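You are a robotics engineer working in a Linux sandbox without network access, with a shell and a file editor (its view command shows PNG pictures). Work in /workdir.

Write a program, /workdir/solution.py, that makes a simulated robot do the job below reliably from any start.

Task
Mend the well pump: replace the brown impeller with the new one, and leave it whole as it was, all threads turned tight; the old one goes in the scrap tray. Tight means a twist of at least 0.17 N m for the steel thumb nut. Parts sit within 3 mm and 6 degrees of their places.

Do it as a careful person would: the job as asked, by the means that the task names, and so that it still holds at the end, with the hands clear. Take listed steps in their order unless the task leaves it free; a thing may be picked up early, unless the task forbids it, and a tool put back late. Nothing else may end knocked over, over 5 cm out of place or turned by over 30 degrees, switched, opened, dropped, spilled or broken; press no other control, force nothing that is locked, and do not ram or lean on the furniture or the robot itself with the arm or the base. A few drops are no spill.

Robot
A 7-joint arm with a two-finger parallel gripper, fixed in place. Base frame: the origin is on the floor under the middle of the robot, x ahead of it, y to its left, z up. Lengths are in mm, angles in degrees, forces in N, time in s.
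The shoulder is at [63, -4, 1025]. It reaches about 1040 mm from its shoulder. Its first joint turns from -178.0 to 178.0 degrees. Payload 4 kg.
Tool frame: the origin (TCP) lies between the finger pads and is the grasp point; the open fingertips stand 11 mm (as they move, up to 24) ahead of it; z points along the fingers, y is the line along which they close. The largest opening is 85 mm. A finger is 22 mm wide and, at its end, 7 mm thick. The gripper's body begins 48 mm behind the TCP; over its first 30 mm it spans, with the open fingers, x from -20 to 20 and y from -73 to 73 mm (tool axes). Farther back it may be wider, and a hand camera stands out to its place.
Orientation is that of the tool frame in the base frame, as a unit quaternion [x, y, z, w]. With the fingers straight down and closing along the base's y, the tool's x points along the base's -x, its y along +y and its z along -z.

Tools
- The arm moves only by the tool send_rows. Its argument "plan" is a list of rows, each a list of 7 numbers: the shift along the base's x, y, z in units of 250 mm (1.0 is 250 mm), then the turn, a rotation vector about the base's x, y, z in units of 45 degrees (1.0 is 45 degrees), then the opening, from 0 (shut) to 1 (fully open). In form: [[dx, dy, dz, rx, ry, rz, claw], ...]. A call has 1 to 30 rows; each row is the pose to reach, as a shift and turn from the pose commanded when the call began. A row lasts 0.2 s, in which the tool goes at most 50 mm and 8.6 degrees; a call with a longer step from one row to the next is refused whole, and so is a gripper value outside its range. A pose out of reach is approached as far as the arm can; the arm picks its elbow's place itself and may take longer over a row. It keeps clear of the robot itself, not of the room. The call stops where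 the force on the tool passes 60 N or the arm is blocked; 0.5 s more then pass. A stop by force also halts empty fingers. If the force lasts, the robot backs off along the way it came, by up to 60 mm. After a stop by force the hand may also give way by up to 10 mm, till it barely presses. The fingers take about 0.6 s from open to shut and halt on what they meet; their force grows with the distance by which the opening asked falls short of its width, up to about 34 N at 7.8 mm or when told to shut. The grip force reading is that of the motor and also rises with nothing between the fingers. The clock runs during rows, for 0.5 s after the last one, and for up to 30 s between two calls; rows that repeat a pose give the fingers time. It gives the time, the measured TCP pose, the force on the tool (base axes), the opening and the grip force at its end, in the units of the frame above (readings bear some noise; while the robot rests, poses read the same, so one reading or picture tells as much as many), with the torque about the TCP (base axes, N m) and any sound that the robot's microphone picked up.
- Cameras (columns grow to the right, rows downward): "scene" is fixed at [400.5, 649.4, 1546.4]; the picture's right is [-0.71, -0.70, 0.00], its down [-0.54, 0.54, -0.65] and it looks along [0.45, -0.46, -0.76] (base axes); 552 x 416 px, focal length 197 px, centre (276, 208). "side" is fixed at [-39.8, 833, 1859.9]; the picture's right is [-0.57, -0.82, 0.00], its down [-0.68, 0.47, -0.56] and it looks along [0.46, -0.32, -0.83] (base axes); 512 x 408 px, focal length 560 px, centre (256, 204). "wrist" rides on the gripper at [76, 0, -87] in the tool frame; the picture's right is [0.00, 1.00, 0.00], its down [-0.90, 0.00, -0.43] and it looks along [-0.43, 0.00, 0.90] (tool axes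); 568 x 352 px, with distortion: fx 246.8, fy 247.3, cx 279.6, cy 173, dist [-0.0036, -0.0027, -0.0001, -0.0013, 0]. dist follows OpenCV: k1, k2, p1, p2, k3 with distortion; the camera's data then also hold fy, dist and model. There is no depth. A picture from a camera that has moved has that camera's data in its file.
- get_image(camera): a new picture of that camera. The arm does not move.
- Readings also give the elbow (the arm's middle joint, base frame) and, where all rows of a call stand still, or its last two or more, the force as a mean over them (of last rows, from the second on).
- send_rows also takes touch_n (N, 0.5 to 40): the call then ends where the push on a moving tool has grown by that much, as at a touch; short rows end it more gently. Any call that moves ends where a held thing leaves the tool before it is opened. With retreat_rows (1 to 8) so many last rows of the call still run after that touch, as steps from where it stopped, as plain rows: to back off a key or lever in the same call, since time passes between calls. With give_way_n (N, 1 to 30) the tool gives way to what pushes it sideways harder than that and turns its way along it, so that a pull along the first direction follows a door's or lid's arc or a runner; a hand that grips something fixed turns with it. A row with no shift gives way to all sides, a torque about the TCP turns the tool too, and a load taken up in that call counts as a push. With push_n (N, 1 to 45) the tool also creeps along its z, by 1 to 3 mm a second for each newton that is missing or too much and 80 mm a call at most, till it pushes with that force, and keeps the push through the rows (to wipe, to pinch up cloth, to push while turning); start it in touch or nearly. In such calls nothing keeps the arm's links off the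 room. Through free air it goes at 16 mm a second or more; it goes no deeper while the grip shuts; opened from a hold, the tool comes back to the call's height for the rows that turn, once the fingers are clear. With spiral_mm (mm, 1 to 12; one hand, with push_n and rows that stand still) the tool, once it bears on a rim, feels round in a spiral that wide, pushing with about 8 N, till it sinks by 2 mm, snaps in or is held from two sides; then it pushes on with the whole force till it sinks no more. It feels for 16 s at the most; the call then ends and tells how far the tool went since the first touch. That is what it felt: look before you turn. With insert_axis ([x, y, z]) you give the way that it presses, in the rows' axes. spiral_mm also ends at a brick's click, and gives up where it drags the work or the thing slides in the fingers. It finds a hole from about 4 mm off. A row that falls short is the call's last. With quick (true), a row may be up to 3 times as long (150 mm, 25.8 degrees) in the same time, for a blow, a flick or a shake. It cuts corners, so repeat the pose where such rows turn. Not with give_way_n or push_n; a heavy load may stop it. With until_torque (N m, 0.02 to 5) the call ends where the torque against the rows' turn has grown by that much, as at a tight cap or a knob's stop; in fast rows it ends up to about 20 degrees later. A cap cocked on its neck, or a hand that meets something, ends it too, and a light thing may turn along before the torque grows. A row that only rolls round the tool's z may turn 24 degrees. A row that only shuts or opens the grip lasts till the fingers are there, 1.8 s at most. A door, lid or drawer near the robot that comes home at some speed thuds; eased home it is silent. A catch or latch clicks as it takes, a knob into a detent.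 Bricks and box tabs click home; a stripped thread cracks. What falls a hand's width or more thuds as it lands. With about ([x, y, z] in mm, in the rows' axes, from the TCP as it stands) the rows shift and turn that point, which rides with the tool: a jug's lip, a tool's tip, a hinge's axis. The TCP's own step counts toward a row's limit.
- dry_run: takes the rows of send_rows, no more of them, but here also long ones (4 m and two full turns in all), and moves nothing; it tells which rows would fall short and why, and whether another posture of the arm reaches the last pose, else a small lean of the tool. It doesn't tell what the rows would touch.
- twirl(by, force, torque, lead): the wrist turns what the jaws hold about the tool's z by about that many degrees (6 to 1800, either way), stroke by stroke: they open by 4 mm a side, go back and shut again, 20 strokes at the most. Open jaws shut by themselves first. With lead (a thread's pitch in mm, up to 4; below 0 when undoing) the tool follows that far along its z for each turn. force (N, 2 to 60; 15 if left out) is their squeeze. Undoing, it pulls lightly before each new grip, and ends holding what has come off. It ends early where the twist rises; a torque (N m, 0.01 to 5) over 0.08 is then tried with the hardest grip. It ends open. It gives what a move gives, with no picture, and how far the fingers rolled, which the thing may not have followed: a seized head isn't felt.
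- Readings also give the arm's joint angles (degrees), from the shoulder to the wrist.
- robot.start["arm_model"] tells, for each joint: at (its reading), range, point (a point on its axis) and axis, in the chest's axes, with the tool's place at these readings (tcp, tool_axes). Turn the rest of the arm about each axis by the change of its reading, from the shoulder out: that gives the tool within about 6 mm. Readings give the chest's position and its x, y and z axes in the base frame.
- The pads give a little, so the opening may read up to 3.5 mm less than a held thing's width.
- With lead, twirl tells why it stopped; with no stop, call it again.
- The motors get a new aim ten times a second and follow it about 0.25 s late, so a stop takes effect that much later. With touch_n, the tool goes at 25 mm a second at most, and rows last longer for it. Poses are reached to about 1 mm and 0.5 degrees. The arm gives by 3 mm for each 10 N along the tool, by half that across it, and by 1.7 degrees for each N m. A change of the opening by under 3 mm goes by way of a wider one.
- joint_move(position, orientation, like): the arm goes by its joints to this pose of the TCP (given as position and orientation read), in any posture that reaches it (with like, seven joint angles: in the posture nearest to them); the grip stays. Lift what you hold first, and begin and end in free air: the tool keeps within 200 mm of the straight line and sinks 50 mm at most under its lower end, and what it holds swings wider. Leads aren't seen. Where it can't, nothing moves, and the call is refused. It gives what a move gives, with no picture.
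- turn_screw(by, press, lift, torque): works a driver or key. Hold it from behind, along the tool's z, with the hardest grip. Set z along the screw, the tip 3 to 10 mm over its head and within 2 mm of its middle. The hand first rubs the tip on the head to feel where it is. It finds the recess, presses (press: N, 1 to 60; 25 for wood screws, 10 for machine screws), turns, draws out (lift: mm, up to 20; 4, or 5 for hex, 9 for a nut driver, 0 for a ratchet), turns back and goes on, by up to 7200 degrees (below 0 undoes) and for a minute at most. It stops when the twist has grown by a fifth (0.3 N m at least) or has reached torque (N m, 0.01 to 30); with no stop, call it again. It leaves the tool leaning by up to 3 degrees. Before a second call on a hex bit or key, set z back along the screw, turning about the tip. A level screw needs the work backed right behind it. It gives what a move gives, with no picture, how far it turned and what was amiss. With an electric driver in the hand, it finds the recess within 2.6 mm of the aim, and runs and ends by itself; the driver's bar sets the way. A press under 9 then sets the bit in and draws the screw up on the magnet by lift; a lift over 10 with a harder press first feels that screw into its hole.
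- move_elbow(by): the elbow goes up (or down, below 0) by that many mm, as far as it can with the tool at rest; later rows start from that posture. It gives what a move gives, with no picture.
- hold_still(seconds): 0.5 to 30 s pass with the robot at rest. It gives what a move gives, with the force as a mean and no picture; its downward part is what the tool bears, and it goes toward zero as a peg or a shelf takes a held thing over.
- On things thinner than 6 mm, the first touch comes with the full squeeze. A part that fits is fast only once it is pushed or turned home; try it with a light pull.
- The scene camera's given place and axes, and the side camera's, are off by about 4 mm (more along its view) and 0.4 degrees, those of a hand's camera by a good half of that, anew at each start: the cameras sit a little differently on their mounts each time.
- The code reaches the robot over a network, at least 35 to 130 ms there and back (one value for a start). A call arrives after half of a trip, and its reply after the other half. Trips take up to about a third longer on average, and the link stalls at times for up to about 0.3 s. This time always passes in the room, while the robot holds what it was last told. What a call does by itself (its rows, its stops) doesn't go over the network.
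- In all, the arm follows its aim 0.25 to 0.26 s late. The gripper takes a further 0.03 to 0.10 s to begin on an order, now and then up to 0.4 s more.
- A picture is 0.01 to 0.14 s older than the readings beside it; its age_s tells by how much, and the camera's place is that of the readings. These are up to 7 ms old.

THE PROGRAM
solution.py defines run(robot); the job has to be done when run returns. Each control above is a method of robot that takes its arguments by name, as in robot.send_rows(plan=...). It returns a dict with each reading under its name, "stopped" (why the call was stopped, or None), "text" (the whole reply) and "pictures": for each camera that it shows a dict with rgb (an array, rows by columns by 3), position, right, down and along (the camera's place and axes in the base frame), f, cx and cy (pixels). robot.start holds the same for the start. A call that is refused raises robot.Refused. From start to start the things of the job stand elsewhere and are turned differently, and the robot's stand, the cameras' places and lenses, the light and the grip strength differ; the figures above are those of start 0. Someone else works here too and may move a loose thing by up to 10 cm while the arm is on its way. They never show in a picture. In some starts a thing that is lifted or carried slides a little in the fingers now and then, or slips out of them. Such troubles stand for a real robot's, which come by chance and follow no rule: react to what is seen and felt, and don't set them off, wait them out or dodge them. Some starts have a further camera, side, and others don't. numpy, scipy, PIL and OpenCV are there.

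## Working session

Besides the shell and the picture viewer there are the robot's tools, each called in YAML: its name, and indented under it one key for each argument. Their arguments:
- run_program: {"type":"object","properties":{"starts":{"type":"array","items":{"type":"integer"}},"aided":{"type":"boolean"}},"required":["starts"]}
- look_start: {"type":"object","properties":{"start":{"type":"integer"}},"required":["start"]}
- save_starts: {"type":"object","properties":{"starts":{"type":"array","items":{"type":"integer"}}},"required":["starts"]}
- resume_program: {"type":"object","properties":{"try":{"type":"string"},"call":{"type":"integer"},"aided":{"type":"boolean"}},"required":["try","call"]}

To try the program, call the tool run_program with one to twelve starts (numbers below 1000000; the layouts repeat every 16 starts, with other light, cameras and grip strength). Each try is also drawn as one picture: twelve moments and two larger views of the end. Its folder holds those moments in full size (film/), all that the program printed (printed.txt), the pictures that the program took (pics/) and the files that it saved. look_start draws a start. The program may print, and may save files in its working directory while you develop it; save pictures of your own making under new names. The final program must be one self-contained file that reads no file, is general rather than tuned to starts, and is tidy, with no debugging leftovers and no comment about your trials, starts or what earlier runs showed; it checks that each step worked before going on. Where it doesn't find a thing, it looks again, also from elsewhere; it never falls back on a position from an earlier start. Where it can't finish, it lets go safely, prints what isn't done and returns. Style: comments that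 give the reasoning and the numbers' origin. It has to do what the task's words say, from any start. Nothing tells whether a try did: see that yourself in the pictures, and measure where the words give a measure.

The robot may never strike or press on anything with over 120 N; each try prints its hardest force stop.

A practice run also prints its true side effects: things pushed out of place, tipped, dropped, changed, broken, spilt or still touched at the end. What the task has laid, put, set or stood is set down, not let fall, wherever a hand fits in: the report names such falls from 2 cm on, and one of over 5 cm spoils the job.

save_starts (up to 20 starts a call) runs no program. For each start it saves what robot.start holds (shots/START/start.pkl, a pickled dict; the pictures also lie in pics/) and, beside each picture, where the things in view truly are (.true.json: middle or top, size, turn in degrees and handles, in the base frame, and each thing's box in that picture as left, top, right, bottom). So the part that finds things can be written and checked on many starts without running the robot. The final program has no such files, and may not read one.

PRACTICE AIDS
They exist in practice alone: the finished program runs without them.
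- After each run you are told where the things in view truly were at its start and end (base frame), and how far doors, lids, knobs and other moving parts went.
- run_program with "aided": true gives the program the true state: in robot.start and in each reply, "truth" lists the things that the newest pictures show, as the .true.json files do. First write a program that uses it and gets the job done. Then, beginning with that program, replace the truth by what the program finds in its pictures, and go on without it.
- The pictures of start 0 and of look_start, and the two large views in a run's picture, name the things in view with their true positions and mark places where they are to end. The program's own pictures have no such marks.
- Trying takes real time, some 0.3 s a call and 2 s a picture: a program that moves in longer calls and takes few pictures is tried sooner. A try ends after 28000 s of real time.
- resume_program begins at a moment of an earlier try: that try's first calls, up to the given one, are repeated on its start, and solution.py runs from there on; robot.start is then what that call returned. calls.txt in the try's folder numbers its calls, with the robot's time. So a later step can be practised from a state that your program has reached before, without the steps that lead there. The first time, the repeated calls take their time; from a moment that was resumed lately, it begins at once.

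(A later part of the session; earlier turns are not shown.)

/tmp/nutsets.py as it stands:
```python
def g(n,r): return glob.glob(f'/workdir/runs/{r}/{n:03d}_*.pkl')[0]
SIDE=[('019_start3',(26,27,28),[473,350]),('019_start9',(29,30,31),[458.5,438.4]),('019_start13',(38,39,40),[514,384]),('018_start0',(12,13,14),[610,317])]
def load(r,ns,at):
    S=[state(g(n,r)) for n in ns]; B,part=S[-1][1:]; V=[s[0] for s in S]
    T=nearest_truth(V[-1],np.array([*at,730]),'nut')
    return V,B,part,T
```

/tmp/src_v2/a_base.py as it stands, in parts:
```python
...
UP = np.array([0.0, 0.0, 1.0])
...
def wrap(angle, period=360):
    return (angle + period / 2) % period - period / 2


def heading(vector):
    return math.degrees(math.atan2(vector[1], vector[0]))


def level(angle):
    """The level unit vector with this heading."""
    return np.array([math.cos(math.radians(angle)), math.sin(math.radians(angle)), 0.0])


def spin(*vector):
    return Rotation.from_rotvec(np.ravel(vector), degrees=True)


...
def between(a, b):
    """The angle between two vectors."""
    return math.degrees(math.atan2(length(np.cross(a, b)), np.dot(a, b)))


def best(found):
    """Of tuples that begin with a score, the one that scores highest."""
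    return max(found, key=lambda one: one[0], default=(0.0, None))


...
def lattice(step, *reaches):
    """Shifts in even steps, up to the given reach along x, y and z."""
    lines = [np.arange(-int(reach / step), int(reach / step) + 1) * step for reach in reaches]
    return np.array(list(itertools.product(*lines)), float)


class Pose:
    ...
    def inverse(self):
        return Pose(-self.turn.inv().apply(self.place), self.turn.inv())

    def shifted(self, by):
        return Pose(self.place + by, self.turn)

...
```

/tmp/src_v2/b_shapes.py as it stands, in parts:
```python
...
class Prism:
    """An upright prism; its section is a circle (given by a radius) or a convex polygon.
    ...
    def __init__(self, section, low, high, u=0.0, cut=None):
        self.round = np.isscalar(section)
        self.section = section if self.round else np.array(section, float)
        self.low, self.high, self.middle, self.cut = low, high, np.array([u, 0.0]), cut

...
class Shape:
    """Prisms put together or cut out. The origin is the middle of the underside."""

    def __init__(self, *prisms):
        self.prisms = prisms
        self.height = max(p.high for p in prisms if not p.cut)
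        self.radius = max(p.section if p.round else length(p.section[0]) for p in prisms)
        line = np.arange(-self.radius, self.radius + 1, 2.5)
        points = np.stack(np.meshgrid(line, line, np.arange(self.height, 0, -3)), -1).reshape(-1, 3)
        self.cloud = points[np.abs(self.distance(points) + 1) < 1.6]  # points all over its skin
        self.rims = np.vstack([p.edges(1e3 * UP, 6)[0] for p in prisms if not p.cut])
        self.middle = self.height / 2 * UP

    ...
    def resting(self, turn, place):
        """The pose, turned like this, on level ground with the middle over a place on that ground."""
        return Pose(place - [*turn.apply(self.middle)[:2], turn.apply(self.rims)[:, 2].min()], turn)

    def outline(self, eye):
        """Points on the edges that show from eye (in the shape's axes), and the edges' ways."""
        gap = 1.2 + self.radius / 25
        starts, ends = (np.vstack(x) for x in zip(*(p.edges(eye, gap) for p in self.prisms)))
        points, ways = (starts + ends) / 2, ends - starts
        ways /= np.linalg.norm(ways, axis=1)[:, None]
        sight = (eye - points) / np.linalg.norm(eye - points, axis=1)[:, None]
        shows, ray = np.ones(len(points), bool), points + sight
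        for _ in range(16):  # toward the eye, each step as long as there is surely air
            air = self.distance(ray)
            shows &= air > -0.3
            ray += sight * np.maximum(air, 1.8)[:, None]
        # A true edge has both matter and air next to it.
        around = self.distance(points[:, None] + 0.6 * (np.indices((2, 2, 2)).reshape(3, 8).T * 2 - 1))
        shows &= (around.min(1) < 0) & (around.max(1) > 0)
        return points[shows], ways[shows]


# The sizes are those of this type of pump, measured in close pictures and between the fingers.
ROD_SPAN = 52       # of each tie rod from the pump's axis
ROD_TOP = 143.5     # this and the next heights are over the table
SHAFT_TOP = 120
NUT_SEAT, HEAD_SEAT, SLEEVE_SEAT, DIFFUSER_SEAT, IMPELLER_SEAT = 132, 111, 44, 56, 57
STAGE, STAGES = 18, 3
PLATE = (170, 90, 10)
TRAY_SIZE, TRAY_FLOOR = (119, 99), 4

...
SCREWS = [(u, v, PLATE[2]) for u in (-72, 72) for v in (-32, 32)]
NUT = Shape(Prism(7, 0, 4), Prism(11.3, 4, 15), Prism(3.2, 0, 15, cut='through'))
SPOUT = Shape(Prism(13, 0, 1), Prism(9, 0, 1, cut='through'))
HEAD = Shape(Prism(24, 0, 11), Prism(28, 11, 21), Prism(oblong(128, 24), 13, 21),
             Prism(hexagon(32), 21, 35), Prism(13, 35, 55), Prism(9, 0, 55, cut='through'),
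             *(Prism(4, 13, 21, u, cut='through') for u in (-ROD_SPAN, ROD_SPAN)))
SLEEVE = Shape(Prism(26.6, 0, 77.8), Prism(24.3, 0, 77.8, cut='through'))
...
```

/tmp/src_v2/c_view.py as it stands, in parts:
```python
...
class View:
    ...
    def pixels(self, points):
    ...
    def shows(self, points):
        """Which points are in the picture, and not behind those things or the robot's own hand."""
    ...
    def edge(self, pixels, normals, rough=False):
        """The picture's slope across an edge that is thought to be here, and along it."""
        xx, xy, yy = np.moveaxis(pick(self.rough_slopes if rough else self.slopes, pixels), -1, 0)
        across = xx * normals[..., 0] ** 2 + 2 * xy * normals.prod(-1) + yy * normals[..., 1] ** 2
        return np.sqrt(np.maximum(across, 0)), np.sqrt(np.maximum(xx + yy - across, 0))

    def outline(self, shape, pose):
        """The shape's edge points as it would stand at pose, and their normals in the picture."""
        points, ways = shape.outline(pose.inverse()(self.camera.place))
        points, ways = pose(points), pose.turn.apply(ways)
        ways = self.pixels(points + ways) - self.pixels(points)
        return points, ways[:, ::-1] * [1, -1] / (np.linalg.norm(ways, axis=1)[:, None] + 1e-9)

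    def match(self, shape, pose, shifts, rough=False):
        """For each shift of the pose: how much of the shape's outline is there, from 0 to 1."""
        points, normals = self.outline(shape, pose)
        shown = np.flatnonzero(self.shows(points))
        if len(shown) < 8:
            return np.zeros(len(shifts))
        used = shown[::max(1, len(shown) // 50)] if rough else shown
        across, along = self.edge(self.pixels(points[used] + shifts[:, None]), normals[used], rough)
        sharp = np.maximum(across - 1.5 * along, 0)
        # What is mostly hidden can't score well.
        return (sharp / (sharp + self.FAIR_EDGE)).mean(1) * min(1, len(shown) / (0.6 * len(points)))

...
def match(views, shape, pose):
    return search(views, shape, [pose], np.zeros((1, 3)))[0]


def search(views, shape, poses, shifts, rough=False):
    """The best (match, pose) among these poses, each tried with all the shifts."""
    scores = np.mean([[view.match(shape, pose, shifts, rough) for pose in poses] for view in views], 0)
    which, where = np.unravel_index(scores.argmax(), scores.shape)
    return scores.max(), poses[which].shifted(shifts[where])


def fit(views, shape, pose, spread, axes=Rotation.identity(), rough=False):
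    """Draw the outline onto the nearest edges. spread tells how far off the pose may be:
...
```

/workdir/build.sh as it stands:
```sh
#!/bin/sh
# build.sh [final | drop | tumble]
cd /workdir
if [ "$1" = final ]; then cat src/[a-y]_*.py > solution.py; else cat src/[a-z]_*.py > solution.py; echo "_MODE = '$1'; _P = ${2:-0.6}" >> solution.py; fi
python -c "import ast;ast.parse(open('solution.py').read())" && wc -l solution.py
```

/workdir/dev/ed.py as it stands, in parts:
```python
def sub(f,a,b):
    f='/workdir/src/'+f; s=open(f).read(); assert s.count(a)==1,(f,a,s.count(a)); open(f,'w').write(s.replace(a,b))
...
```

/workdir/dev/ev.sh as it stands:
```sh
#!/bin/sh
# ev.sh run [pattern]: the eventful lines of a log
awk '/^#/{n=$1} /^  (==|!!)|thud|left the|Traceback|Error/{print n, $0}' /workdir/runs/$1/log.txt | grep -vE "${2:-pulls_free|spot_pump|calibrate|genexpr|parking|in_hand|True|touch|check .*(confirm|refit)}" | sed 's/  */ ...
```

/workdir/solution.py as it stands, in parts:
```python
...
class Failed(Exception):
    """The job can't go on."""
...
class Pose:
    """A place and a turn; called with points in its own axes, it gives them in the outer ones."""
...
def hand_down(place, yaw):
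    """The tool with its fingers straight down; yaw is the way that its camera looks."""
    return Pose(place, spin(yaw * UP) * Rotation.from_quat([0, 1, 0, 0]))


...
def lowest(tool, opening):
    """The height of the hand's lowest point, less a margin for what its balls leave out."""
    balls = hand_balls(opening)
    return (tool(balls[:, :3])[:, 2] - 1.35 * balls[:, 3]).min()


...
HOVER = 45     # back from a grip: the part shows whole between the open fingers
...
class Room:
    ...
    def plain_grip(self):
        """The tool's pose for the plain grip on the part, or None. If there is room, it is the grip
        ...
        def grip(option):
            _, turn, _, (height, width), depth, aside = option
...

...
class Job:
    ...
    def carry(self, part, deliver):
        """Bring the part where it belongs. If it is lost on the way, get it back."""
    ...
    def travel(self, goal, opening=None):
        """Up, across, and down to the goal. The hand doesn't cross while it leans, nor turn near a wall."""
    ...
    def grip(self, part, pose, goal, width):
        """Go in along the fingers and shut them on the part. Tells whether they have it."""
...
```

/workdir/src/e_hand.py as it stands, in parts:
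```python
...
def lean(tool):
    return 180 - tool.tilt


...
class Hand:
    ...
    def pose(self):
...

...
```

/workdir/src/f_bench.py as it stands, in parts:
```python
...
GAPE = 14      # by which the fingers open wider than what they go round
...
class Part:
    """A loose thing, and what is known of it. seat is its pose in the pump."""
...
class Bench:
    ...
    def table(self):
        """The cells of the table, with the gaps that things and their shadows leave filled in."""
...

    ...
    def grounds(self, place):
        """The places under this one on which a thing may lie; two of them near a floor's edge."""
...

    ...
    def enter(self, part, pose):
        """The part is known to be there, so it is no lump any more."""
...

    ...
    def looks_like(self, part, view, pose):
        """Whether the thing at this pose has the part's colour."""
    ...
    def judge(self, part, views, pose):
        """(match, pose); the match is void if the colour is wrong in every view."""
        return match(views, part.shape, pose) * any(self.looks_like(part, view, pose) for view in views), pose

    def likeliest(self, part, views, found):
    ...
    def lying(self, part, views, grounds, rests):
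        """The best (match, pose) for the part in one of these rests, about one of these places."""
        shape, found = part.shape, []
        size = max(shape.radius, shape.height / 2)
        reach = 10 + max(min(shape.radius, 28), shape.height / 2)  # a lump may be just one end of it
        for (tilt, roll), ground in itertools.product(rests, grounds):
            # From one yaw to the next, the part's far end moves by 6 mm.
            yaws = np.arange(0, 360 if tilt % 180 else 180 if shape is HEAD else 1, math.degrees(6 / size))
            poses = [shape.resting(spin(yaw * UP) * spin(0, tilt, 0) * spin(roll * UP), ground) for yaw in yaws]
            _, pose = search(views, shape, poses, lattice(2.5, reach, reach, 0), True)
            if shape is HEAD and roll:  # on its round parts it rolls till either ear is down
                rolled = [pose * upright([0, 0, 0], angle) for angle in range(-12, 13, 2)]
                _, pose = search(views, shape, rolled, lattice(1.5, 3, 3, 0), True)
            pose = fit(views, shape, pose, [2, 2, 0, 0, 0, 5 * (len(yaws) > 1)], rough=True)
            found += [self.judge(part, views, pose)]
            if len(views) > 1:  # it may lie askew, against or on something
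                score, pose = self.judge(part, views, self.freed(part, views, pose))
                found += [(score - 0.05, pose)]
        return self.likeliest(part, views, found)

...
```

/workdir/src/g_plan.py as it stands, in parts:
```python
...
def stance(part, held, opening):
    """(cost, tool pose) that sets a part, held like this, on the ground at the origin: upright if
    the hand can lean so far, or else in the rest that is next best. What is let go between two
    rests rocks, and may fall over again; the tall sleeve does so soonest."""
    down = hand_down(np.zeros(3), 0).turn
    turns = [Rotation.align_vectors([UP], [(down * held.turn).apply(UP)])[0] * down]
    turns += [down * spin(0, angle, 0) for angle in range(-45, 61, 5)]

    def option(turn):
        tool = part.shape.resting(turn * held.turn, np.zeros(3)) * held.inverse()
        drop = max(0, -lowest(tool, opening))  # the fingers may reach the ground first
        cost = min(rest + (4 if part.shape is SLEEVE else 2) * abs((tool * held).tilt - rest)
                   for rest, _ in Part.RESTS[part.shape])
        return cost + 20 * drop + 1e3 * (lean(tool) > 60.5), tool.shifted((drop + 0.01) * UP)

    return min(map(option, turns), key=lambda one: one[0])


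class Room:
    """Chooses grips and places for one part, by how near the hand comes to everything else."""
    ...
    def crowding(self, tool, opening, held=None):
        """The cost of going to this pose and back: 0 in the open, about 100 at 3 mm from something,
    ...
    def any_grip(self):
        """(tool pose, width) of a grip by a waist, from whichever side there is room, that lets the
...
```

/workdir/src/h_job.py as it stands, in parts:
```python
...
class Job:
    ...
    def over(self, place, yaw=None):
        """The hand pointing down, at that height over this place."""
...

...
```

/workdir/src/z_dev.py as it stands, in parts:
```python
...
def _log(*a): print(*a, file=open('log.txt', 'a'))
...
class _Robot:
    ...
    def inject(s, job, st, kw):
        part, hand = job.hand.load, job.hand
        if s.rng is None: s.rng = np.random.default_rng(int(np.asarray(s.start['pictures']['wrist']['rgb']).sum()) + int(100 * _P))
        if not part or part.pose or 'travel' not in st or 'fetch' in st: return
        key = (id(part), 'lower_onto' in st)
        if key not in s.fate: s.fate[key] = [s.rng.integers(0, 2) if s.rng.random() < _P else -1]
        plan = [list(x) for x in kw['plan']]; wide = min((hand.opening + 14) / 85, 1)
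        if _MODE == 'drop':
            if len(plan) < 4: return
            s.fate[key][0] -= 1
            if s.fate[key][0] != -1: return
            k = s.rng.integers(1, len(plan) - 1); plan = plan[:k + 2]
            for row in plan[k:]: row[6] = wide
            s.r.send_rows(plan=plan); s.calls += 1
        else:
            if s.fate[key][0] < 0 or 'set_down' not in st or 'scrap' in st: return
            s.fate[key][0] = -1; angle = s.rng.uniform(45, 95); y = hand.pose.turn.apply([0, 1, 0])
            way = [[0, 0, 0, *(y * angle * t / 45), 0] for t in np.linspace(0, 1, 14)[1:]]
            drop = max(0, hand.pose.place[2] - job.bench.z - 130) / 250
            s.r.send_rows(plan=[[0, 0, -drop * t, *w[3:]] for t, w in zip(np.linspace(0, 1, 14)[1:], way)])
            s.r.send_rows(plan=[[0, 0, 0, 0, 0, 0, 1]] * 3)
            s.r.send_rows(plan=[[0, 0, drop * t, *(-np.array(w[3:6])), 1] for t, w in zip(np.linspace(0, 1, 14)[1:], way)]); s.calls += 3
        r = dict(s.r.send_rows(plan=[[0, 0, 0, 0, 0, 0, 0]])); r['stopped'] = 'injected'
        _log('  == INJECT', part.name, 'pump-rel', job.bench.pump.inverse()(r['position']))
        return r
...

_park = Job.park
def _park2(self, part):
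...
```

View /tmp/m.png

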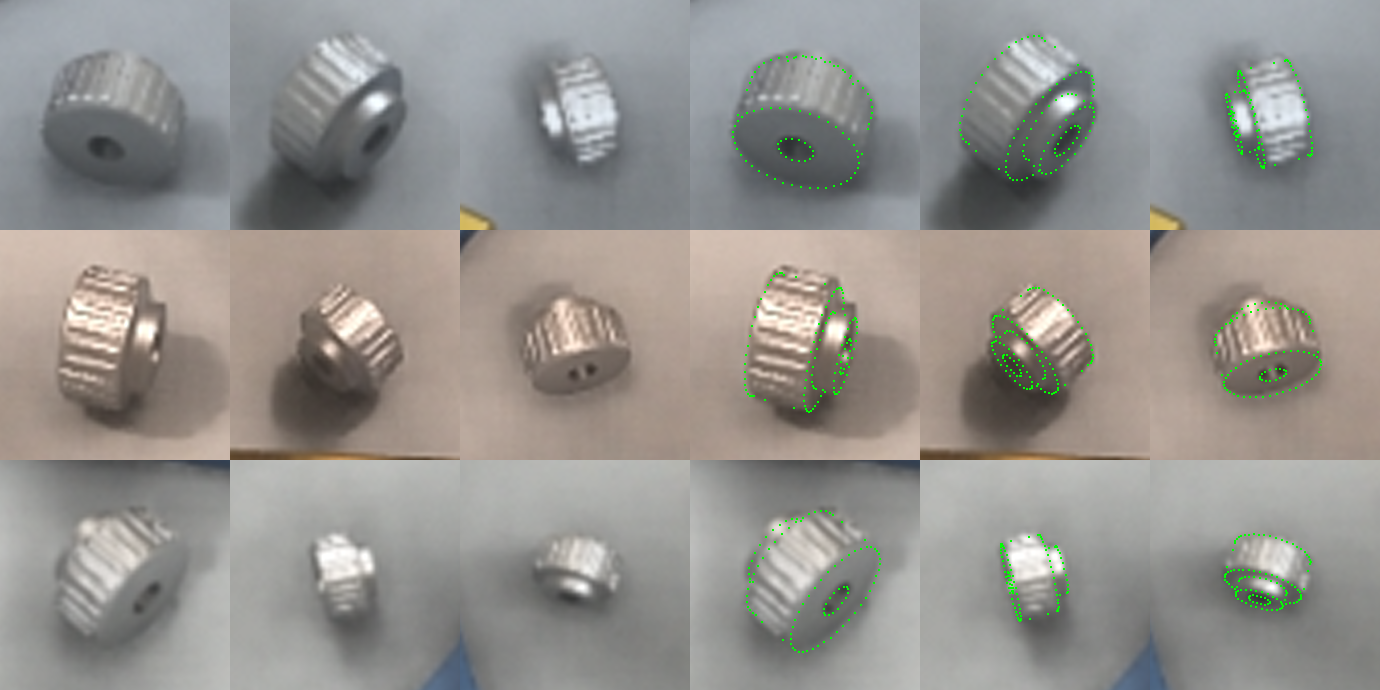

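```bash
cd /workdir && cat > /tmp/e9.py <<'E'
exec(open('/workdir/dev/ed.py').read())
sub('b_shapes.py','''    def __init__(self, *prisms):
        self.prisms = prisms
''','''    def __init__(self, *prisms, knurled=None):
        self.prisms, self.knurled = prisms, knurled
''')
sub('b_shapes.py','''        return points[shows], ways[shows]
''','''        return points[shows], ways[shows]

    def ridges(self, eye):
        """The same for points on the knurl, where it faces the eye. On its side a nut shows little
        else, since its flat faces mirror the table."""
        knurl = self.knurled
        outs = np.array([level(angle) for angle in range(0, 360, 8) if between(level(angle), eye - self.middle) < 55])
        heights = np.linspace(knurl.low + 1.5, knurl.high - 1.5, 4)
        points = (knurl.section * outs.reshape(-1, 1, 3) + heights[:, None] * UP).reshape(-1, 3)
        return points, np.tile(UP, (len(points), 1))
''')
sub('b_shapes.py',"NUT = Shape(Prism(7, 0, 4), Prism(11.3, 4, 15), Prism(3.2, 0, 15, cut='through'))",
"KNURL = Prism(11.3, 4, 15)\nNUT = Shape(Prism(7, 0, 4), KNURL, Prism(3.2, 0, 15, cut='through'), knurled=KNURL)")
sub('c_view.py','''    def outline(self, shape, pose):
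        """The shape's edge points as it would stand at pose, and their normals in the picture."""
        points, ways = shape.outline(pose.inverse()(self.camera.place))
''','''    def outline(self, shape, pose, ridges=False):
        """The shape's edge points as it would stand at pose, and their normals in the picture."""
        eye = pose.inverse()(self.camera.place)
        points, ways = shape.outline(eye)
        if ridges and shape.knurled:
            points, ways = map(np.vstack, zip((points, ways), shape.ridges(eye)))
''')
sub('c_view.py','''        points, normals = self.outline(shape, pose)
        shown = np.flatnonzero''','''        points, normals = self.outline(shape, pose, ridges=True)
        shown = np.flatnonzero''')
E
python /tmp/e9.py; cat > /tmp/t59.py <<'E'
exec(open('/workdir/dev/t.py').read()); exec(open('/tmp/nutsets.py').read())
SETS=SIDE+[('016_start21',(46,47,48),[374.4,424]),('016_start21',(66,67,68),[333.6,523]),('016_start25',(10,11,12),[551.2,400.3]),('019_start13',(12,13,14),[364,400])]
for r,ns,at in SETS:
    V,B,part,T=load(r,ns,at); c=np.array([*T['centre'][:2],720.1]); out=[]
    for tilt in (0,42,90,180):
        R=[]
        for y in range(0,360 if tilt%180 else 1,10):
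            s,p=search(V,NUT,[NUT.resting(spin(y*UP)*spin(0,tilt,0),c)],lattice(1,6,6,0)); R.append((s,y,p))
        s,y,p=best(R); out.append(f'{tilt}:{s:.2f}')
        if tilt==90: out.append('(flip %.2f)'%best([x for x in R if abs(wrap(x[1]-y))>100])[0])
    s,q=B.lying(part,V,B.grounds(c+[3,-2,0]),Part.RESTS[NUT])
    print(r,T['tilt'],*out,'| lying',round(s,2),q and (round(q.tilt),q(NUT.middle)-T['centre'], round(between(q.axis,best([(match(V,NUT,x),x) for x in [p]])[1].axis))))
E
python /tmp/t59.py
```

```text
019_start3 90 0:0.23 42:0.24 90:0.33 (flip 0.25) 180:0.22 | lying 0.34 (90, array([-0.12, -0.64, -0.6 ]), 90)
019_start9 90 0:0.26 42:0.27 90:0.37 (flip 0.34) 180:0.25 | lying 0.38 (90, array([ 0.2 ,  0.01, -0.4 ]), 90)
019_start13 90 0:0.25 42:0.26 90:0.31 (flip 0.28) 180:0.27 | lying 0.0 None
018_start0 90 0:0.33 42:0.28 90:0.29 (flip 0.26) 180:0.29 | lying 0.33 (0, array([-1.98, -1.3 , -4.4 ]), 180)
016_start21 180 0:0.64 42:0.52 90:0.31 (flip 0.30) 180:0.63 | lying 0.62 (180, array([-0.4 ,  0.56,  0.7 ]), 0)
016_start21 180 0:0.65 42:0.50 90:0.35 (flip 0.34) 180:0.63 | lying 0.63 (180, array([-1.04,  0.26,  0.7 ]), 0)
016_start25 0 0:0.73 42:0.53 90:0.33 (flip 0.32) 180:0.53 | lying 0.72 (0, array([0.43, 0.1 , 0.6 ]), 180)
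019_start13 0 0:0.63 42:0.34 90:0.26 (flip 0.25) 180:0.36 | lying 0.64 (0, array([-0.09,  0.24,  0.6 ]), 180)
```

```bash
cd /workdir && cat > /tmp/t60.py <<'E'
exec(open('/workdir/dev/t.py').read()); exec(open('/tmp/nutsets.py').read())
SETS=SIDE+[('016_start21',(46,47,48),[374.4,424]),('016_start25',(10,11,12),[551.2,400.3])]
D=[]
for r,ns,at in SETS:
    V,B,part,T=load(r,ns,at); c=np.array([*T['centre'][:2],720.1]); H=[]
    sh=lattice(1,5,5,0)
    for tilt in (0,42,90,180):
        for y in range(0,360 if tilt%180 else 1,10):
            p=NUT.resting(spin(y*UP)*spin(0,tilt,0),c); per=[]
            for v in V:
                n0=len(v.outline(NUT,p)[0]); pts,n=v.outline(NUT,p,True); ok=v.shows(pts); px=v.pixels(pts[ok]+sh[:,None])
                per.append((v.edge(px,n[ok]),v.edge(px,n[ok],True),(np.arange(len(pts))>=n0)[ok]))
            H.append((tilt,y,per))
    D.append((r,T['tilt'],H))
pickle.dump(D,open('/tmp/nutD.pkl','wb'))
E
python /tmp/t60.py; cat > /tmp/t61.py <<'E'
import pickle,numpy as np
D=pickle.load(open('/tmp/nutD.pkl','rb'))
def run(fair,pen,rfair=None,rpen=1,rw=1):
    print(f'fair {fair} pen {pen} ridge {rfair} {rpen} w{rw}')
    for r,tt,H in D:
        S=[]
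        for tilt,y,per in H:
            tot=0
            for (a,b),(ra,rb),isr in per:
                s=np.maximum(a-pen*b,0); s=s/(s+fair); w=(~isr)*1.0
                if rfair:
                    q=np.maximum(ra-rpen*rb,0); s=np.where(isr,q/(q+rfair),s); w=np.where(isr,rw,1.0)
                tot=tot+(s*w).sum(1)/w.sum()/3
            S.append((tot.max(),tilt,y))
        b=lambda f:max(x for x in S if f(x)); t=b(lambda x:x[1]==90)
        print('   ',r,tt,*[f'{k}:{b(lambda x:x[1]==k)[0]:.2f}' for k in (0,42,90,180)],'yaw',t[2],'flip %.2f'%b(lambda x:x[1]==90 and abs((x[2]-t[2]+180)%360-180)>100)[0])
run(.03,1.5); run(.01,1.5); run(.03,1.5,.008,1.0); run(.03,1.5,.008,1.2,2)
E
python /tmp/t61.py
```

```text
fair 0.03 pen 1.5 ridge None 1 w1
    019_start3 90 0:0.25 42:0.27 90:0.38 180:0.23 yaw 260 flip 0.27
    019_start9 90 0:0.26 42:0.29 90:0.36 180:0.26 yaw 180 flip 0.31
    019_start13 90 0:0.25 42:0.28 90:0.35 180:0.27 yaw 320 flip 0.31
    018_start0 90 0:0.33 42:0.31 90:0.32 180:0.29 yaw 250 flip 0.28
    016_start21 180 0:0.64 42:0.56 90:0.33 180:0.63 yaw 340 flip 0.32
    016_start25 0 0:0.73 42:0.57 90:0.39 180:0.53 yaw 130 flip 0.38
fair 0.01 pen 1.5 ridge None 1 w1
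    019_start3 90 0:0.38 42:0.39 90:0.52 180:0.34 yaw 260 flip 0.39
    019_start9 90 0:0.38 42:0.42 90:0.49 180:0.37 yaw 180 flip 0.43
    019_start13 90 0:0.39 42:0.41 90:0.48 180:0.40 yaw 320 flip 0.44
    018_start0 90 0:0.48 42:0.45 90:0.43 180:0.42 yaw 250 flip 0.41
    016_start21 180 0:0.78 42:0.70 90:0.44 180:0.77 yaw 340 flip 0.44
    016_start25 0 0:0.87 42:0.71 90:0.51 180:0.70 yaw 300 flip 0.50
fair 0.03 pen 1.5 ridge 0.008 1.0 w1
    019_start3 90 0:0.23 42:0.29 90:0.38 180:0.22 yaw 260 flip 0.31
    019_start9 90 0:0.26 42:0.30 90:0.45 180:0.25 yaw 180 flip 0.42
    019_start13 90 0:0.25 42:0.30 90:0.36 180:0.27 yaw 320 flip 0.35
    018_start0 90 0:0.33 42:0.32 90:0.33 180:0.29 yaw 250 flip 0.31
    016_start21 180 0:0.64 42:0.53 90:0.40 180:0.63 yaw 0 flip 0.39
    016_start25 0 0:0.73 42:0.54 90:0.43 180:0.53 yaw 130 flip 0.42
fair 0.03 pen 1.5 ridge 0.008 1.2 w2
    019_start3 90 0:0.22 42:0.30 90:0.36 180:0.21 yaw 260 flip 0.31
    019_start9 90 0:0.25 42:0.29 90:0.46 180:0.24 yaw 180 flip 0.44
    019_start13 90 0:0.25 42:0.32 90:0.34 180:0.27 yaw 230 flip 0.33
    018_start0 90 0:0.33 42:0.30 90:0.31 180:0.29 yaw 330 flip 0.30
    016_start21 180 0:0.64 42:0.50 90:0.39 180:0.63 yaw 10 flip 0.38
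    016_start25 0 0:0.73 42:0.52 90:0.41 180:0.53 yaw 100 flip 0.41
```

```bash
cd /workdir && python - <<'E'
import re
s=open('/tmp/e9.py').read()
ns={}
exec(open('/workdir/dev/ed.py').read(),ns); sub0=ns['sub']
exec(s.replace("exec(open('/workdir/dev/ed.py').read())",""),{'sub':lambda f,a,b:sub0(f,b,a)})
E
grep -c -i "ridge\|knurl" src/[a-h]*.py; cat > /tmp/e10.py <<'E'
exec(open('/workdir/dev/ed.py').read())
sub('f_bench.py','''        """(match, pose); the match is void if the colour is wrong in every view."""
        return match(views, part.shape, pose) * any(self.looks_like(part, view, pose) for view in views), pose
''','''        """(match, pose); the match is void if the colour is wrong in every view. A nut on its side
        mirrors the table in its faces, so a quarter of its outline never shows."""
        score = match(views, part.shape, pose) / (0.75 if part.shape is NUT and 60 < pose.tilt < 120 else 1)
        return score * any(self.looks_like(part, view, pose) for view in views), pose
''')
sub('f_bench.py','''            # From one yaw to the next, the part's far end moves by 6 mm.
            yaws = np.arange(0, 360 if tilt % 180 else 180 if shape is HEAD else 1, math.degrees(6 / size))
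''','''            # From one yaw to the next, the part's far end moves by 6 mm at most.
            yaws = np.arange(0, 360 if tilt % 180 else 180 if shape is HEAD else 1, min(15, math.degrees(6 / size)))
''')
sub('f_bench.py','''            pose = fit(views, shape, pose, [2, 2, 0, 0, 0, 5 * (len(yaws) > 1)], rough=True)
''','''            if shape is NUT:  # too small for the rough search to tell which way it points
                poses = [one.shifted(pose(shape.middle) - one(shape.middle)) for one in poses]
                _, pose = search(views, shape, poses, lattice(1, 6, 6, 0))
            pose = fit(views, shape, pose, [2, 2, 0, 0, 0, 5 * (len(yaws) > 1)], rough=shape is not NUT)
''')
sub('g_plan.py','''    rests rocks, and may fall over again; the tall sleeve does so soonest."""''','''    rests rocks, and from 25 degrees off it may well fall over."""''')
sub('g_plan.py','''        cost = min(rest + (4 if part.shape is SLEEVE else 2) * abs((tool * held).tilt - rest)
                   for rest, _ in Part.RESTS[part.shape])
        return cost + 20 * drop''','''        cost = min(rest + 3.6 * abs((tool * held).tilt - rest) for rest, _ in Part.RESTS[part.shape])
        return cost + 8 * drop''')
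E
python /tmp/e10.py; cat > /tmp/t59.py <<'E'
exec(open('/workdir/dev/t.py').read()); exec(open('/tmp/nutsets.py').read())
SETS=SIDE+[('016_start21',(46,47,48),[374.4,424]),('016_start21',(66,67,68),[333.6,523]),('016_start25',(10,11,12),[551.2,400.3]),('019_start13',(12,13,14),[364,400])]
for r,ns,at in SETS:
    V,B,part,T=load(r,ns,at); c=np.array([*T['centre'][:2],720.1]); t=time.time()
    s,q=B.lying(part,V,B.grounds(c+[6,-4,0]),Part.RESTS[NUT])
    print(r,T['tilt'],'| lying',round(s,2),q and (round(q.tilt),q(NUT.middle)-T['centre'], round(heading(q.axis))),round(time.time()-t,1),end=' ')
    if q.tilt>8:
        B.enter(part,q); R=Room(B,part); t=time.time()
        try:
            gg,w=R.any_grip(); held=gg.inverse()*part.pose; c,tool=stance(part,held,w); print('grip lean',round(lean(gg)),'crowd',round(R.crowding(gg,w+GAPE)),'stance',round(c),'tilt',round((tool*held).tilt),'lean',round(lean(tool)),round(time.time()-t,1),end='')
        except Failed as e: print(e,time.time()-t,end='')
    print()
E
python /tmp/t59.py
```

```text
src/a_base.py:0
src/b_shapes.py:0
src/c_view.py:0
src/d_survey.py:0
src/e_hand.py:0
src/f_bench.py:0
src/g_plan.py:0
src/h_job.py:0
019_start3 90 | lying 0.52 (90, array([-0.2 , -0.57, -0.6 ]), -93) 1.5 grip lean 30 crowd 204 stance 0 tilt 0 lean 60 1.8
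019_start9 90 | lying 0.5 (90, array([ 0.2 , -0.01, -0.4 ]), -178) 1.4 grip lean 30 crowd 10 stance 0 tilt 0 lean 60 0.3
019_start13 90 | lying 0.45 (90, array([-1.06, -0.81, -0.6 ]), -43) 1.3 grip lean 30 crowd 274 stance 0 tilt 0 lean 60 1.6
018_start0 90 | lying 0.4 (90, array([-0.99, -0.23, -0.6 ]), -108) 1.5 grip lean 30 crowd 223 stance 0 tilt 0 lean 60 1.5
016_start21 180 | lying 0.62 (180, array([-0.69,  0.71,  0.7 ]), 0) 1.5 grip lean 40 crowd 7 stance 126 tilt 90 lean 50 2.6
016_start21 180 | lying 0.63 (180, array([-0.94,  0.22,  0.7 ]), 0) 1.4 grip lean 30 crowd 4 stance 138 tilt 90 lean 60 2.9
016_start25 0 | lying 0.72 (0, array([0.42, 0.11, 0.6 ]), 0) 1.5 
019_start13 0 | lying 0.67 (0, array([-0.1 ,  0.24,  0.6 ]), 0) 1.4 
```

```bash
cd /workdir && python - <<'E'
s=open('src/z_dev.py').read(); i=s.index('_park = Job.park')
s=s[:i]+'''_park, _stance = Job.park, stance
def _anti(part, held, opening):
    down = hand_down(np.zeros(3), 0).turn
    def option(turn):
        tool = part.shape.resting(turn * held.turn, np.zeros(3)) * held.inverse(); drop = max(0, -lowest(tool, opening))
        return 180 - (tool * held).tilt + 3 * drop, tool.shifted((drop + 0.01) * UP)
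    return min((option(down * spin(0, a, 0)) for a in range(-45, 61, 5)), key=lambda o: o[0])
def _park2(self, part):
    global stance
    r = _park(self, part)
    if _MODE == 'flip' and sys._getframe(1).f_code.co_name == '<lambda>' and part.name in _P and part is not self.nuts[0]:
        for lie in range(_P[part.name]):
            _log('  == LIE', lie)
            if part.shape is HEAD:
                stance = _anti
                plain = Room(self.bench, part).plain_grip()
                goal, width = (plain, part.width) if plain else Room(self.bench, part).any_grip()
            else:
                part.pose = part.pose * Pose(part.shape.height * UP, spin(180, 0, 0))
                goal, width = Room(self.bench, part).any_grip()
            self.travel(goal * Pose(-HOVER * UP), width + GAPE)
            if self.grip(part, part.pose, goal, width): _park(self, part)
            stance = _stance
        _log('  == TRUE')
        self.carry(part, lambda part: _park(self, part))
        if part.name == list(_P)[-1]: raise Failed('end of test')
    return r
Job.park = _park2
'''
open('src/z_dev.py','w').write(s)
E
./build.sh flip "dict(nut=2,head=2)"; tail -1 solution.py
```

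```text
1943 solution.py
_MODE = 'flip'; _P = dict(nut=2,head=2)
```

run_program:
  starts: [0,3,4,9,13,14]
  aided: true

```text
start 0: the program ran to its end; ended at 1173 s after 486 calls; force stops 0; side effects: none; picture: runs/020_start0/film.png
truly, at the start (base frame, mm): impeller middle [438.0, 350.0, 729.0], turned -15.0 degrees; steel sleeve middle [548.0, 463.0, 803.0], turned -45.0 degrees; brass pump head middle [548.0, 463.0, 859.0], turned -45.0 degrees; steel thumb nut middle [511.0, 500.0, 860.0], turned -45.0 degrees; steel thumb nut middle [585.0, 426.0, 860.0], turned -45.0 degrees; scrap tray top [427.0, 569.0, 724.0], turned -20.0 degrees
truly, at the end (base frame, mm): impeller middle [438.0, 350.0, 729.0], turned -15.0 degrees; black diffuser middle [548.0, 463.0, 821.0], turned -45.0 degrees; steel sleeve middle [548.0, 463.0, 803.0], turned -45.0 degrees; brass pump head middle [670.0, 282.0, 747.0], turned 70.0 degrees; steel thumb nut middle [609.0, 319.0, 727.0], turned -123.0 degrees; steel thumb nut middle [440.0, 439.0, 727.0], turned -163.0 degrees; scrap tray top [427.0, 569.0, 724.0], turned -20.0 degrees; pump leaflet middle [809.0, 608.0, 853.0], turned -60.0 degrees; scrap tray middle [427.0, 569.0, 734.0], turned -20.0 degrees
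Stopped: end of test.
Not done: scrap the brown impeller, fit the new impeller, close the pump, tighten the nuts, check the scrap tray.

start 3: the program ran to its end; ended at 1155 s after 490 calls; force stops 0; side effects: none; picture: runs/020_start3/film.png
truly, at the start (base frame, mm): impeller middle [464.0, 454.0, 729.0], turned -151.0 degrees; steel sleeve middle [371.0, 428.0, 803.0], turned -45.0 degrees; brass pump head middle [371.0, 428.0, 859.0], turned -45.0 degrees; steel thumb nut middle [335.0, 464.0, 860.0], turned -45.0 degrees; steel thumb nut middle [408.0, 391.0, 860.0], turned -45.0 degrees; scrap tray top [227.0, 559.0, 724.0], turned 55.0 degrees; scrap tray middle [227.0, 559.0, 734.0], turned 55.0 degrees
truly, at the end (base frame, mm): impeller middle [464.0, 454.0, 729.0], turned -151.0 degrees; black diffuser middle [371.0, 428.0, 821.0], turned -45.0 degrees; steel sleeve middle [371.0, 427.0, 803.0], turned -45.0 degrees; brass pump head middle [517.0, 335.0, 748.0], turned 81.0 degrees; steel thumb nut middle [539.0, 404.0, 728.0], turned -172.0 degrees; steel thumb nut middle [456.0, 295.0, 727.0], turned 168.0 degrees; brown impeller middle [371.0, 428.0, 822.0], turned -45.0 degrees; scrap tray top [227.0, 559.0, 724.0], turned 55.0 degrees; pump leaflet middle [461.0, 711.0, 853.0], turned -57.0 degrees; scrap tray middle [227.0, 559.0, 734.0], turned 55.0 degrees
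Stopped: end of test.
Not done: scrap the brown impeller, fit the new impeller, close the pump, tighten the nuts, check the scrap tray.

start 4: the program ran to its end; ended at 1359 s after 545 calls; force stops 0; side effects: none; picture: runs/020_start4/film.png
truly, at the start (base frame, mm): impeller middle [169.0, 480.0, 729.0], turned -48.0 degrees; steel sleeve middle [442.0, 428.0, 803.0], turned -45.0 degrees; brass pump head middle [442.0, 428.0, 859.0], turned -45.0 degrees; steel thumb nut middle [405.0, 464.0, 860.0], turned -45.0 degrees; steel thumb nut middle [479.0, 391.0, 860.0], turned -45.0 degrees; scrap tray top [317.0, 546.0, 724.0], turned -89.0 degrees
truly, at the end (base frame, mm): impeller middle [169.0, 480.0, 729.0], turned -48.0 degrees; black diffuser middle [442.0, 428.0, 821.0], turned -45.0 degrees; steel sleeve middle [442.0, 427.0, 803.0], turned -45.0 degrees; brass pump head middle [597.0, 296.0, 747.0], turned 13.0 degrees; steel thumb nut middle [574.0, 367.0, 727.0], turned -70.0 degrees; steel thumb nut middle [526.0, 307.0, 727.0], turned 173.0 degrees; scrap tray top [317.0, 546.0, 724.0], turned -89.0 degrees; pump leaflet middle [575.0, 688.0, 853.0], turned -28.0 degrees; scrap tray middle [317.0, 546.0, 734.0], turned -89.0 degrees
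Stopped: end of test.
Not done: scrap the brown impeller, fit the new impeller, close the pump, tighten the nuts, check the scrap tray.

start 9: the program ran to its end; ended at 1151 s after 475 calls; force stops 0; side effects: none; picture: runs/020_start9/film.png
truly, at the start (base frame, mm): impeller middle [365.0, 473.0, 729.0], turned -96.0 degrees; steel sleeve middle [477.0, 534.0, 803.0], turned -45.0 degrees; brass pump head middle [477.0, 534.0, 859.0], turned -45.0 degrees; steel thumb nut middle [441.0, 571.0, 860.0], turned -45.0 degrees; steel thumb nut middle [514.0, 497.0, 860.0], turned -45.0 degrees; scrap tray top [273.0, 642.0, 724.0], turned -173.0 degrees; scrap tray middle [273.0, 642.0, 734.0], turned -173.0 degrees
truly, at the end (base frame, mm): impeller middle [365.0, 473.0, 729.0], turned -96.0 degrees; black diffuser middle [477.0, 534.0, 821.0], turned -45.0 degrees; steel sleeve middle [477.0, 534.0, 803.0], turned -45.0 degrees; brass pump head middle [609.0, 366.0, 747.0], turned 79.0 degrees; steel thumb nut middle [442.0, 426.0, 727.0], turned -141.0 degrees; steel thumb nut middle [549.0, 403.0, 727.0], turned 172.0 degrees; brown impeller middle [477.0, 534.0, 822.0], turned -45.0 degrees; scrap tray top [273.0, 642.0, 724.0], turned -173.0 degrees; pump leaflet middle [713.0, 696.0, 853.0], turned -32.0 degrees
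Stopped: end of test.
Not done: scrap the brown impeller, fit the new impeller, close the pump, tighten the nuts, check the scrap tray.

start 13: the program ran to its end; ended at 794 s after 332 calls; force stops 0; side effects: pump nut1 is still touched; picture: runs/020_start13/film.png
truly, at the start (base frame, mm): impeller middle [448.0, 540.0, 729.0], turned 75.0 degrees; steel sleeve middle [510.0, 465.0, 803.0], turned 0.0 degrees; brass pump head middle [510.0, 465.0, 859.0], turned 0.0 degrees; steel thumb nut middle [458.0, 465.0, 860.0], turned 0.0 degrees; steel thumb nut middle [562.0, 465.0, 860.0], turned 0.0 degrees; scrap tray top [281.0, 427.0, 724.0], turned 33.0 degrees
truly, at the end (base frame, mm): 
The nut is neither in the fingers nor in its place; looking for it.
The nut is neither in the fingers nor in its place; looking for it.
Stopped: the nut is not to be seen.
Not done: scrap the brown impeller, fit the new impeller, close the pump, tighten the nuts, check the scrap tray.

start 14: the program ran to its end; ended at 693 s after 309 calls; force stops 0; side effects: none; picture: runs/020_start14/film.png
truly, at the start (base frame, mm): impeller middle [378.0, 398.0, 729.0], turned 162.0 degrees; steel sleeve middle [442.0, 428.0, 803.0], turned -45.0 degrees; brass pump head middle [442.0, 428.0, 859.0], turned -45.0 degrees; steel thumb nut middle [405.0, 464.0, 860.0], turned -45.0 degrees; steel thumb nut middle [479.0, 391.0, 860.0], turned -45.0 degrees; scrap tray top [261.0, 593.0, 724.0], turned -15.0 degrees
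truly, at the end (base frame, mm): impeller middle [378.0, 398.0, 729.0], turned 162.0 degrees; black diffuser middle [442.0, 428.0, 821.0], turned -45.0 degrees; steel sleeve middle [442.0, 427.0, 803.0], turned -45.0 degrees; brass pump head middle [586.0, 272.0, 747.0], turned 12.0 degrees; steel thumb nut middle [550.0, 333.0, 727.0], turned 165.0 degrees; steel thumb nut middle [370.0, 548.0, 727.0], turned 139.0 degrees; scrap tray top [261.0, 593.0, 724.0], turned -15.0 degrees; pump leaflet middle [690.0, 567.0, 853.0], turned -56.0 degrees
Stopped: end of test.
Not done: scrap the brown impeller, fit the new impeller, close the pump, tighten the nuts, check the scrap tray.
```

```bash
cd /workdir; for k in 0 3 4 9 14 13; do echo == $k; dev/ev.sh 020_start$k 'pulls_free|spot_pump|calibrate|genexpr|in_hand|True|touch|take_stock|tighten|perched|parking|check|lying' 130 | sed 's/pump-rel//; s/P(//'| head -60; done
```

```text
== 0
#124 == LIE 0
#124 == any_grip (nut) -> ([603.97 312.39 746] yaw -122.5 tilt 140.0), 23.50) [2s] 
#165 == SEEK nut  [-58.03 93.41 11] tilt 90 ('err', ([ 0.98, -0.9 , 0]), 'true tilt', 90)
#165 == LIE 1
#165 == any_grip (nut) -> ([520.67 350.81 751] yaw 140.7 tilt 162.0), 23.50) 
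#222 == SEEK nut  [-142.47 90.34 7] tilt 180 ('err', ([-0.02, 0.49, -0]), 'true tilt', 180)
#222 == TRUE
#225 == any_grip (nut) -> ([581.01 299.36 747] yaw 165.0 tilt 150.0), 23.50) [3s] 
#278 == SEEK nut  [-185.62 118.19 11] tilt 90 ('err', ([ 0.03, -0.33, 0]), 'true tilt', 90)
#280 == any_grip (nut) -> ([599.95 240.47 745] yaw -45.6 tilt 180.0), 23.50) [2s] 
#318 == SEEK nut  [111.17 102.93 7] tilt 0 ('err', ([ 0.63, -0.51, -0]), 'true tilt', 0)
#354 == LIE 0
#399 == SEEK head  [-185.5 118.94 33] tilt 63 ('err', ([-0.35, 0.11, -0]), 'true tilt', 61)
#399 == LIE 1
#399 == any_grip (head) -> ([592.5 251.31 764] yaw -49.9 tilt 163.0), 32) [6s] 
#438 == SEEK head  [-203.37 125.46 23] tilt 114 ('err', ([-0.42, 1.35, -0]), 'true tilt', 112)
#438 == TRUE
#440 == any_grip (head) -> ([580.16 254.13 748] yaw -52.2 tilt 125.8), 26) 
== 3
#125 == LIE 0
#125 == any_grip (nut) -> ([379.39 549.77 747] yaw 150.0 tilt 150.0), 23.50) [2s] 
#167 == SEEK nut  [-275.29 -85.11 11] tilt 90 ('err', ([-0.38, -0.51, 0]), 'true tilt', 90)
#167 == LIE 1
#167 == any_grip (nut) -> ([627.72 292.02 749] yaw 131.8 tilt 180.0), 23.50) 
#215 == SEEK nut  [-14.4 99.7 7] tilt 180 ('err', ([-0.18, -0.09, -0]), 'true tilt', 180)
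#215 == TRUE
#218 == any_grip (nut) -> ([303.05 349.17 746] yaw 165.0 tilt 140.0), 23.50) 
#271 == SEEK nut  [-253.47 -80.96 11] tilt 90 ('err', ([-0.01, 0.01, 0]), 'true tilt', 90)
#273 == any_grip (nut) -> ([609.2 295.65 751] yaw -41.6 tilt 165.0), 23.50) [2s] 
#311 == SEEK nut  [-222.3 -91.54 7] tilt 0 ('err', ([-0.43, 0.5 , -0]), 'true tilt', 0)
#346 == LIE 0
#396 == SEEK head  [-279.11 -77.87 32] tilt 63 ('err', ([-0.97, 0.31, 0]), 'true tilt', 61)
#396 == LIE 1
#396 == any_grip (head) -> ([613.41 298.46 778] yaw -48.5 tilt 176.7), 26) [7s] 
#405 == grip (head) -> False 
#405 == TRUE
#408 == any_grip (head) -> ([613.38 304.82 769] yaw 129.2 tilt 176.7), 26) 
#419 == grip (head) -> False 
#445 == SEEK head  [-282.01 -85.22 32] tilt 60 ('err', ([-0.21, 0.15, -0]), 'true tilt', 58)
#447 == any_grip (head) -> ([618.72 307.27 770] yaw 123.9 tilt 179.8), 26) 
== 4
#125 == LIE 0
#125 == any_grip (nut) -> ([571.7 335.4 746] yaw -109.6 tilt 140.0), 23.50) [2s] 
#199 == SEEK nut  [-232.18 -30. 12] tilt 89 ('err', ([-0.89, 0.05, -0]), 'true tilt', 90)
#199 == LIE 1
#199 == any_grip (nut) -> ([625.94 271.52 750] yaw -72.2 tilt 154.6), 23.50) [3s] 
#221 == set_down (nut) -> False 
#251 == SEEK nut  [ 57.53 -110.7 7] tilt 180 None
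#251 == TRUE
#254 == any_grip (nut) -> ([489.62 536.3 742] yaw 135.0 tilt 120.0), 23.50) 
#312 == SEEK nut  [-132.83 -47.57 12] tilt 93 ('err', ([ 0.16, 0.54, -0]), 'true tilt', 90)
#314 == any_grip (nut) -> ([574.21 365.44 752] yaw 81.5 tilt 163.5), 23.50) 
#355 == SEEK nut  [ 8.85 -135.91 7] tilt 0 ('err', ([-0.68, -0.01, -0]), 'true tilt', 0)
#358 == any_grip (nut) -> ([532.86 526.82 747] yaw -75.0 tilt 170.0), 23.50) 
#409 == LIE 0
#453 == SEEK head  [ 16.02 -126.78 32] tilt 59 ('err', ([-0.16, 0.42, -0]), 'true tilt', 58)
#453 == LIE 1
#453 == any_grip (head) -> ([524.95 519.2 769] yaw 131.0 tilt 146.2), 26) [5s] 
#464 == grip (head) -> False 
#464 == TRUE
#468 == any_grip (head) -> ([529.91 517.16 779] yaw -49.3 tilt 179.3), 26) 
#479 == grip (head) -> False 
#502 == SEEK head  [ 15.65 -126.67 33] tilt 60 ('err', ([-0.34, 0.75, -1]), 'true tilt', 58)
#504 == any_grip (head) -> ([536.93 508.96 770] yaw 131.0 tilt 130.5), 26) 
== 9
#124 == LIE 0
#124 == any_grip (nut) -> ([442.4 418.02 746] yaw -82.9 tilt 140.0), 23.50) [2s] 
#167 == SEEK nut  [-59.04 111.4 11] tilt 90 ('err', ([ 0.37, -0.33, 0]), 'true tilt', 90)
#167 == LIE 1
#167 == any_grip (nut) -> ([426.85 420.49 747] yaw 152.6 tilt 150.0), 23.50) 
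#211 == SEEK nut  [-77.17 92.49 7] tilt 180 None
#211 == TRUE
#214 == any_grip (nut) -> ([464.89 406.18 746] yaw -105.0 tilt 140.0), 23.50) [2s] 
#262 == SEEK nut  [-53.14 123.8 12] tilt 89 ('err', ([ 0.3 , 0.3 , -0]), 'true tilt', 90)
#264 == any_grip (nut) -> ([440.89 399.89 749] yaw -54.0 tilt 151.1), 23.50) [3s] 
#326 == LIE 0
#366 == SEEK head  [-202.57 85.59 32] tilt 62 ('err', ([ 0.45, -0.35, 0]), 'true tilt', 62)
#366 == LIE 1
#366 == any_grip (head) -> ([557.34 333.29 763] yaw -41.3 tilt 162.5), 32) [6s] 
#401 == SEEK head  [-126.84 103.05 23] tilt 114 ('err', ([-0.56, 0.59, -0]), 'true tilt', 112)
#401 == TRUE
#403 == any_grip (head) -> ([476.55 382.02 748] yaw -32.0 tilt 155.7), 26) 
#416 == grip (head) -> False 
#426 == SEEK head  [-126.29 100.62 23] tilt 114 ('err', ([-0.89, 0.48, -0]), 'true tilt', 113)
#428 == any_grip (head) -> ([467.61 391.18 748] yaw -34.5 tilt 126.0), 26) 
== 14
#125 == LIE 0
#125 == any_grip (nut) -> ([523.06 300.44 746] yaw -109.9 tilt 140.0), 23.50) [2s] 
#139 == grip (nut) -> False 
#139 == LIE 1
#139 == any_grip (nut) -> ([525.84 308.09 747] yaw -49.9 tilt 180.0), 23.50) 
#150 == grip (nut) -> False 
#150 == TRUE
#187 == LIE 0
#222 == SEEK head  [ 15.7 -119.55 32] tilt 63 ('err', ([-0.39, -0.72, 0]), 'true tilt', 62)
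#222 == LIE 1
#222 == any_grip (head) -> ([519.95 513.29 769] yaw 125.0 tilt 149.8), 26) [5s] 
#233 == grip (head) -> False 
#233 == TRUE
#237 == any_grip (head) -> ([527.32 512.56 778] yaw -52.2 tilt 167.3), 26) 
#243 == any_grip (head) -> ([532.21 514.95 778] yaw -56.7 tilt 167.3), 26) 
#253 == grip (head) -> False 
#266 == SEEK head  [ 16.93 -126.18 32] tilt 59 ('err', ([-0.2 , -0.28, -0]), 'true tilt', 58)
#268 == any_grip (head) -> ([531.19 515.85 779] yaw -49.5 tilt 170.6), 26) 
== 13
#130 == LIE 0
#130 == any_grip (nut) -> ([545.98 358.03 746] yaw -81.2 tilt 180.0), 23.50) [2s] 
#174 == SEEK nut  [ 37.63 -97.03 7] tilt 0 ('err', ([ 0.47, -0. , -0]), 'true tilt', 0)
#174 == LIE 1
#174 == any_grip (nut) -> ([551.37 365.78 747] yaw -30.0 tilt 150.0), 23.50) 
#186 | heard: thud
#217 == SEEK nut  [ 67.58 -119.6 7] tilt 0 ('err', ([ 0.49, 0.52, -0]), 'true tilt', 0)
#236 == LIE 0
#236 == any_grip (nut) -> ([548.87 366.72 747] yaw -33.2 tilt 150.0), 23.50) [2s] 
#280 == SEEK nut  [-152.99 -62.79 7] tilt 0 ('err', ([ 0.15, 0.07, -0]), 'true tilt', 0)
#280 == LIE 1
#280 == any_grip (nut) -> ([362.6 396.17 746] yaw -45.0 tilt 140.0), 23.50) 
#302 | heard: thud, thud
#303 !! set_down (nut) Lost()
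#330 !! seek (nut) Failed('the nut is not to be seen')
```

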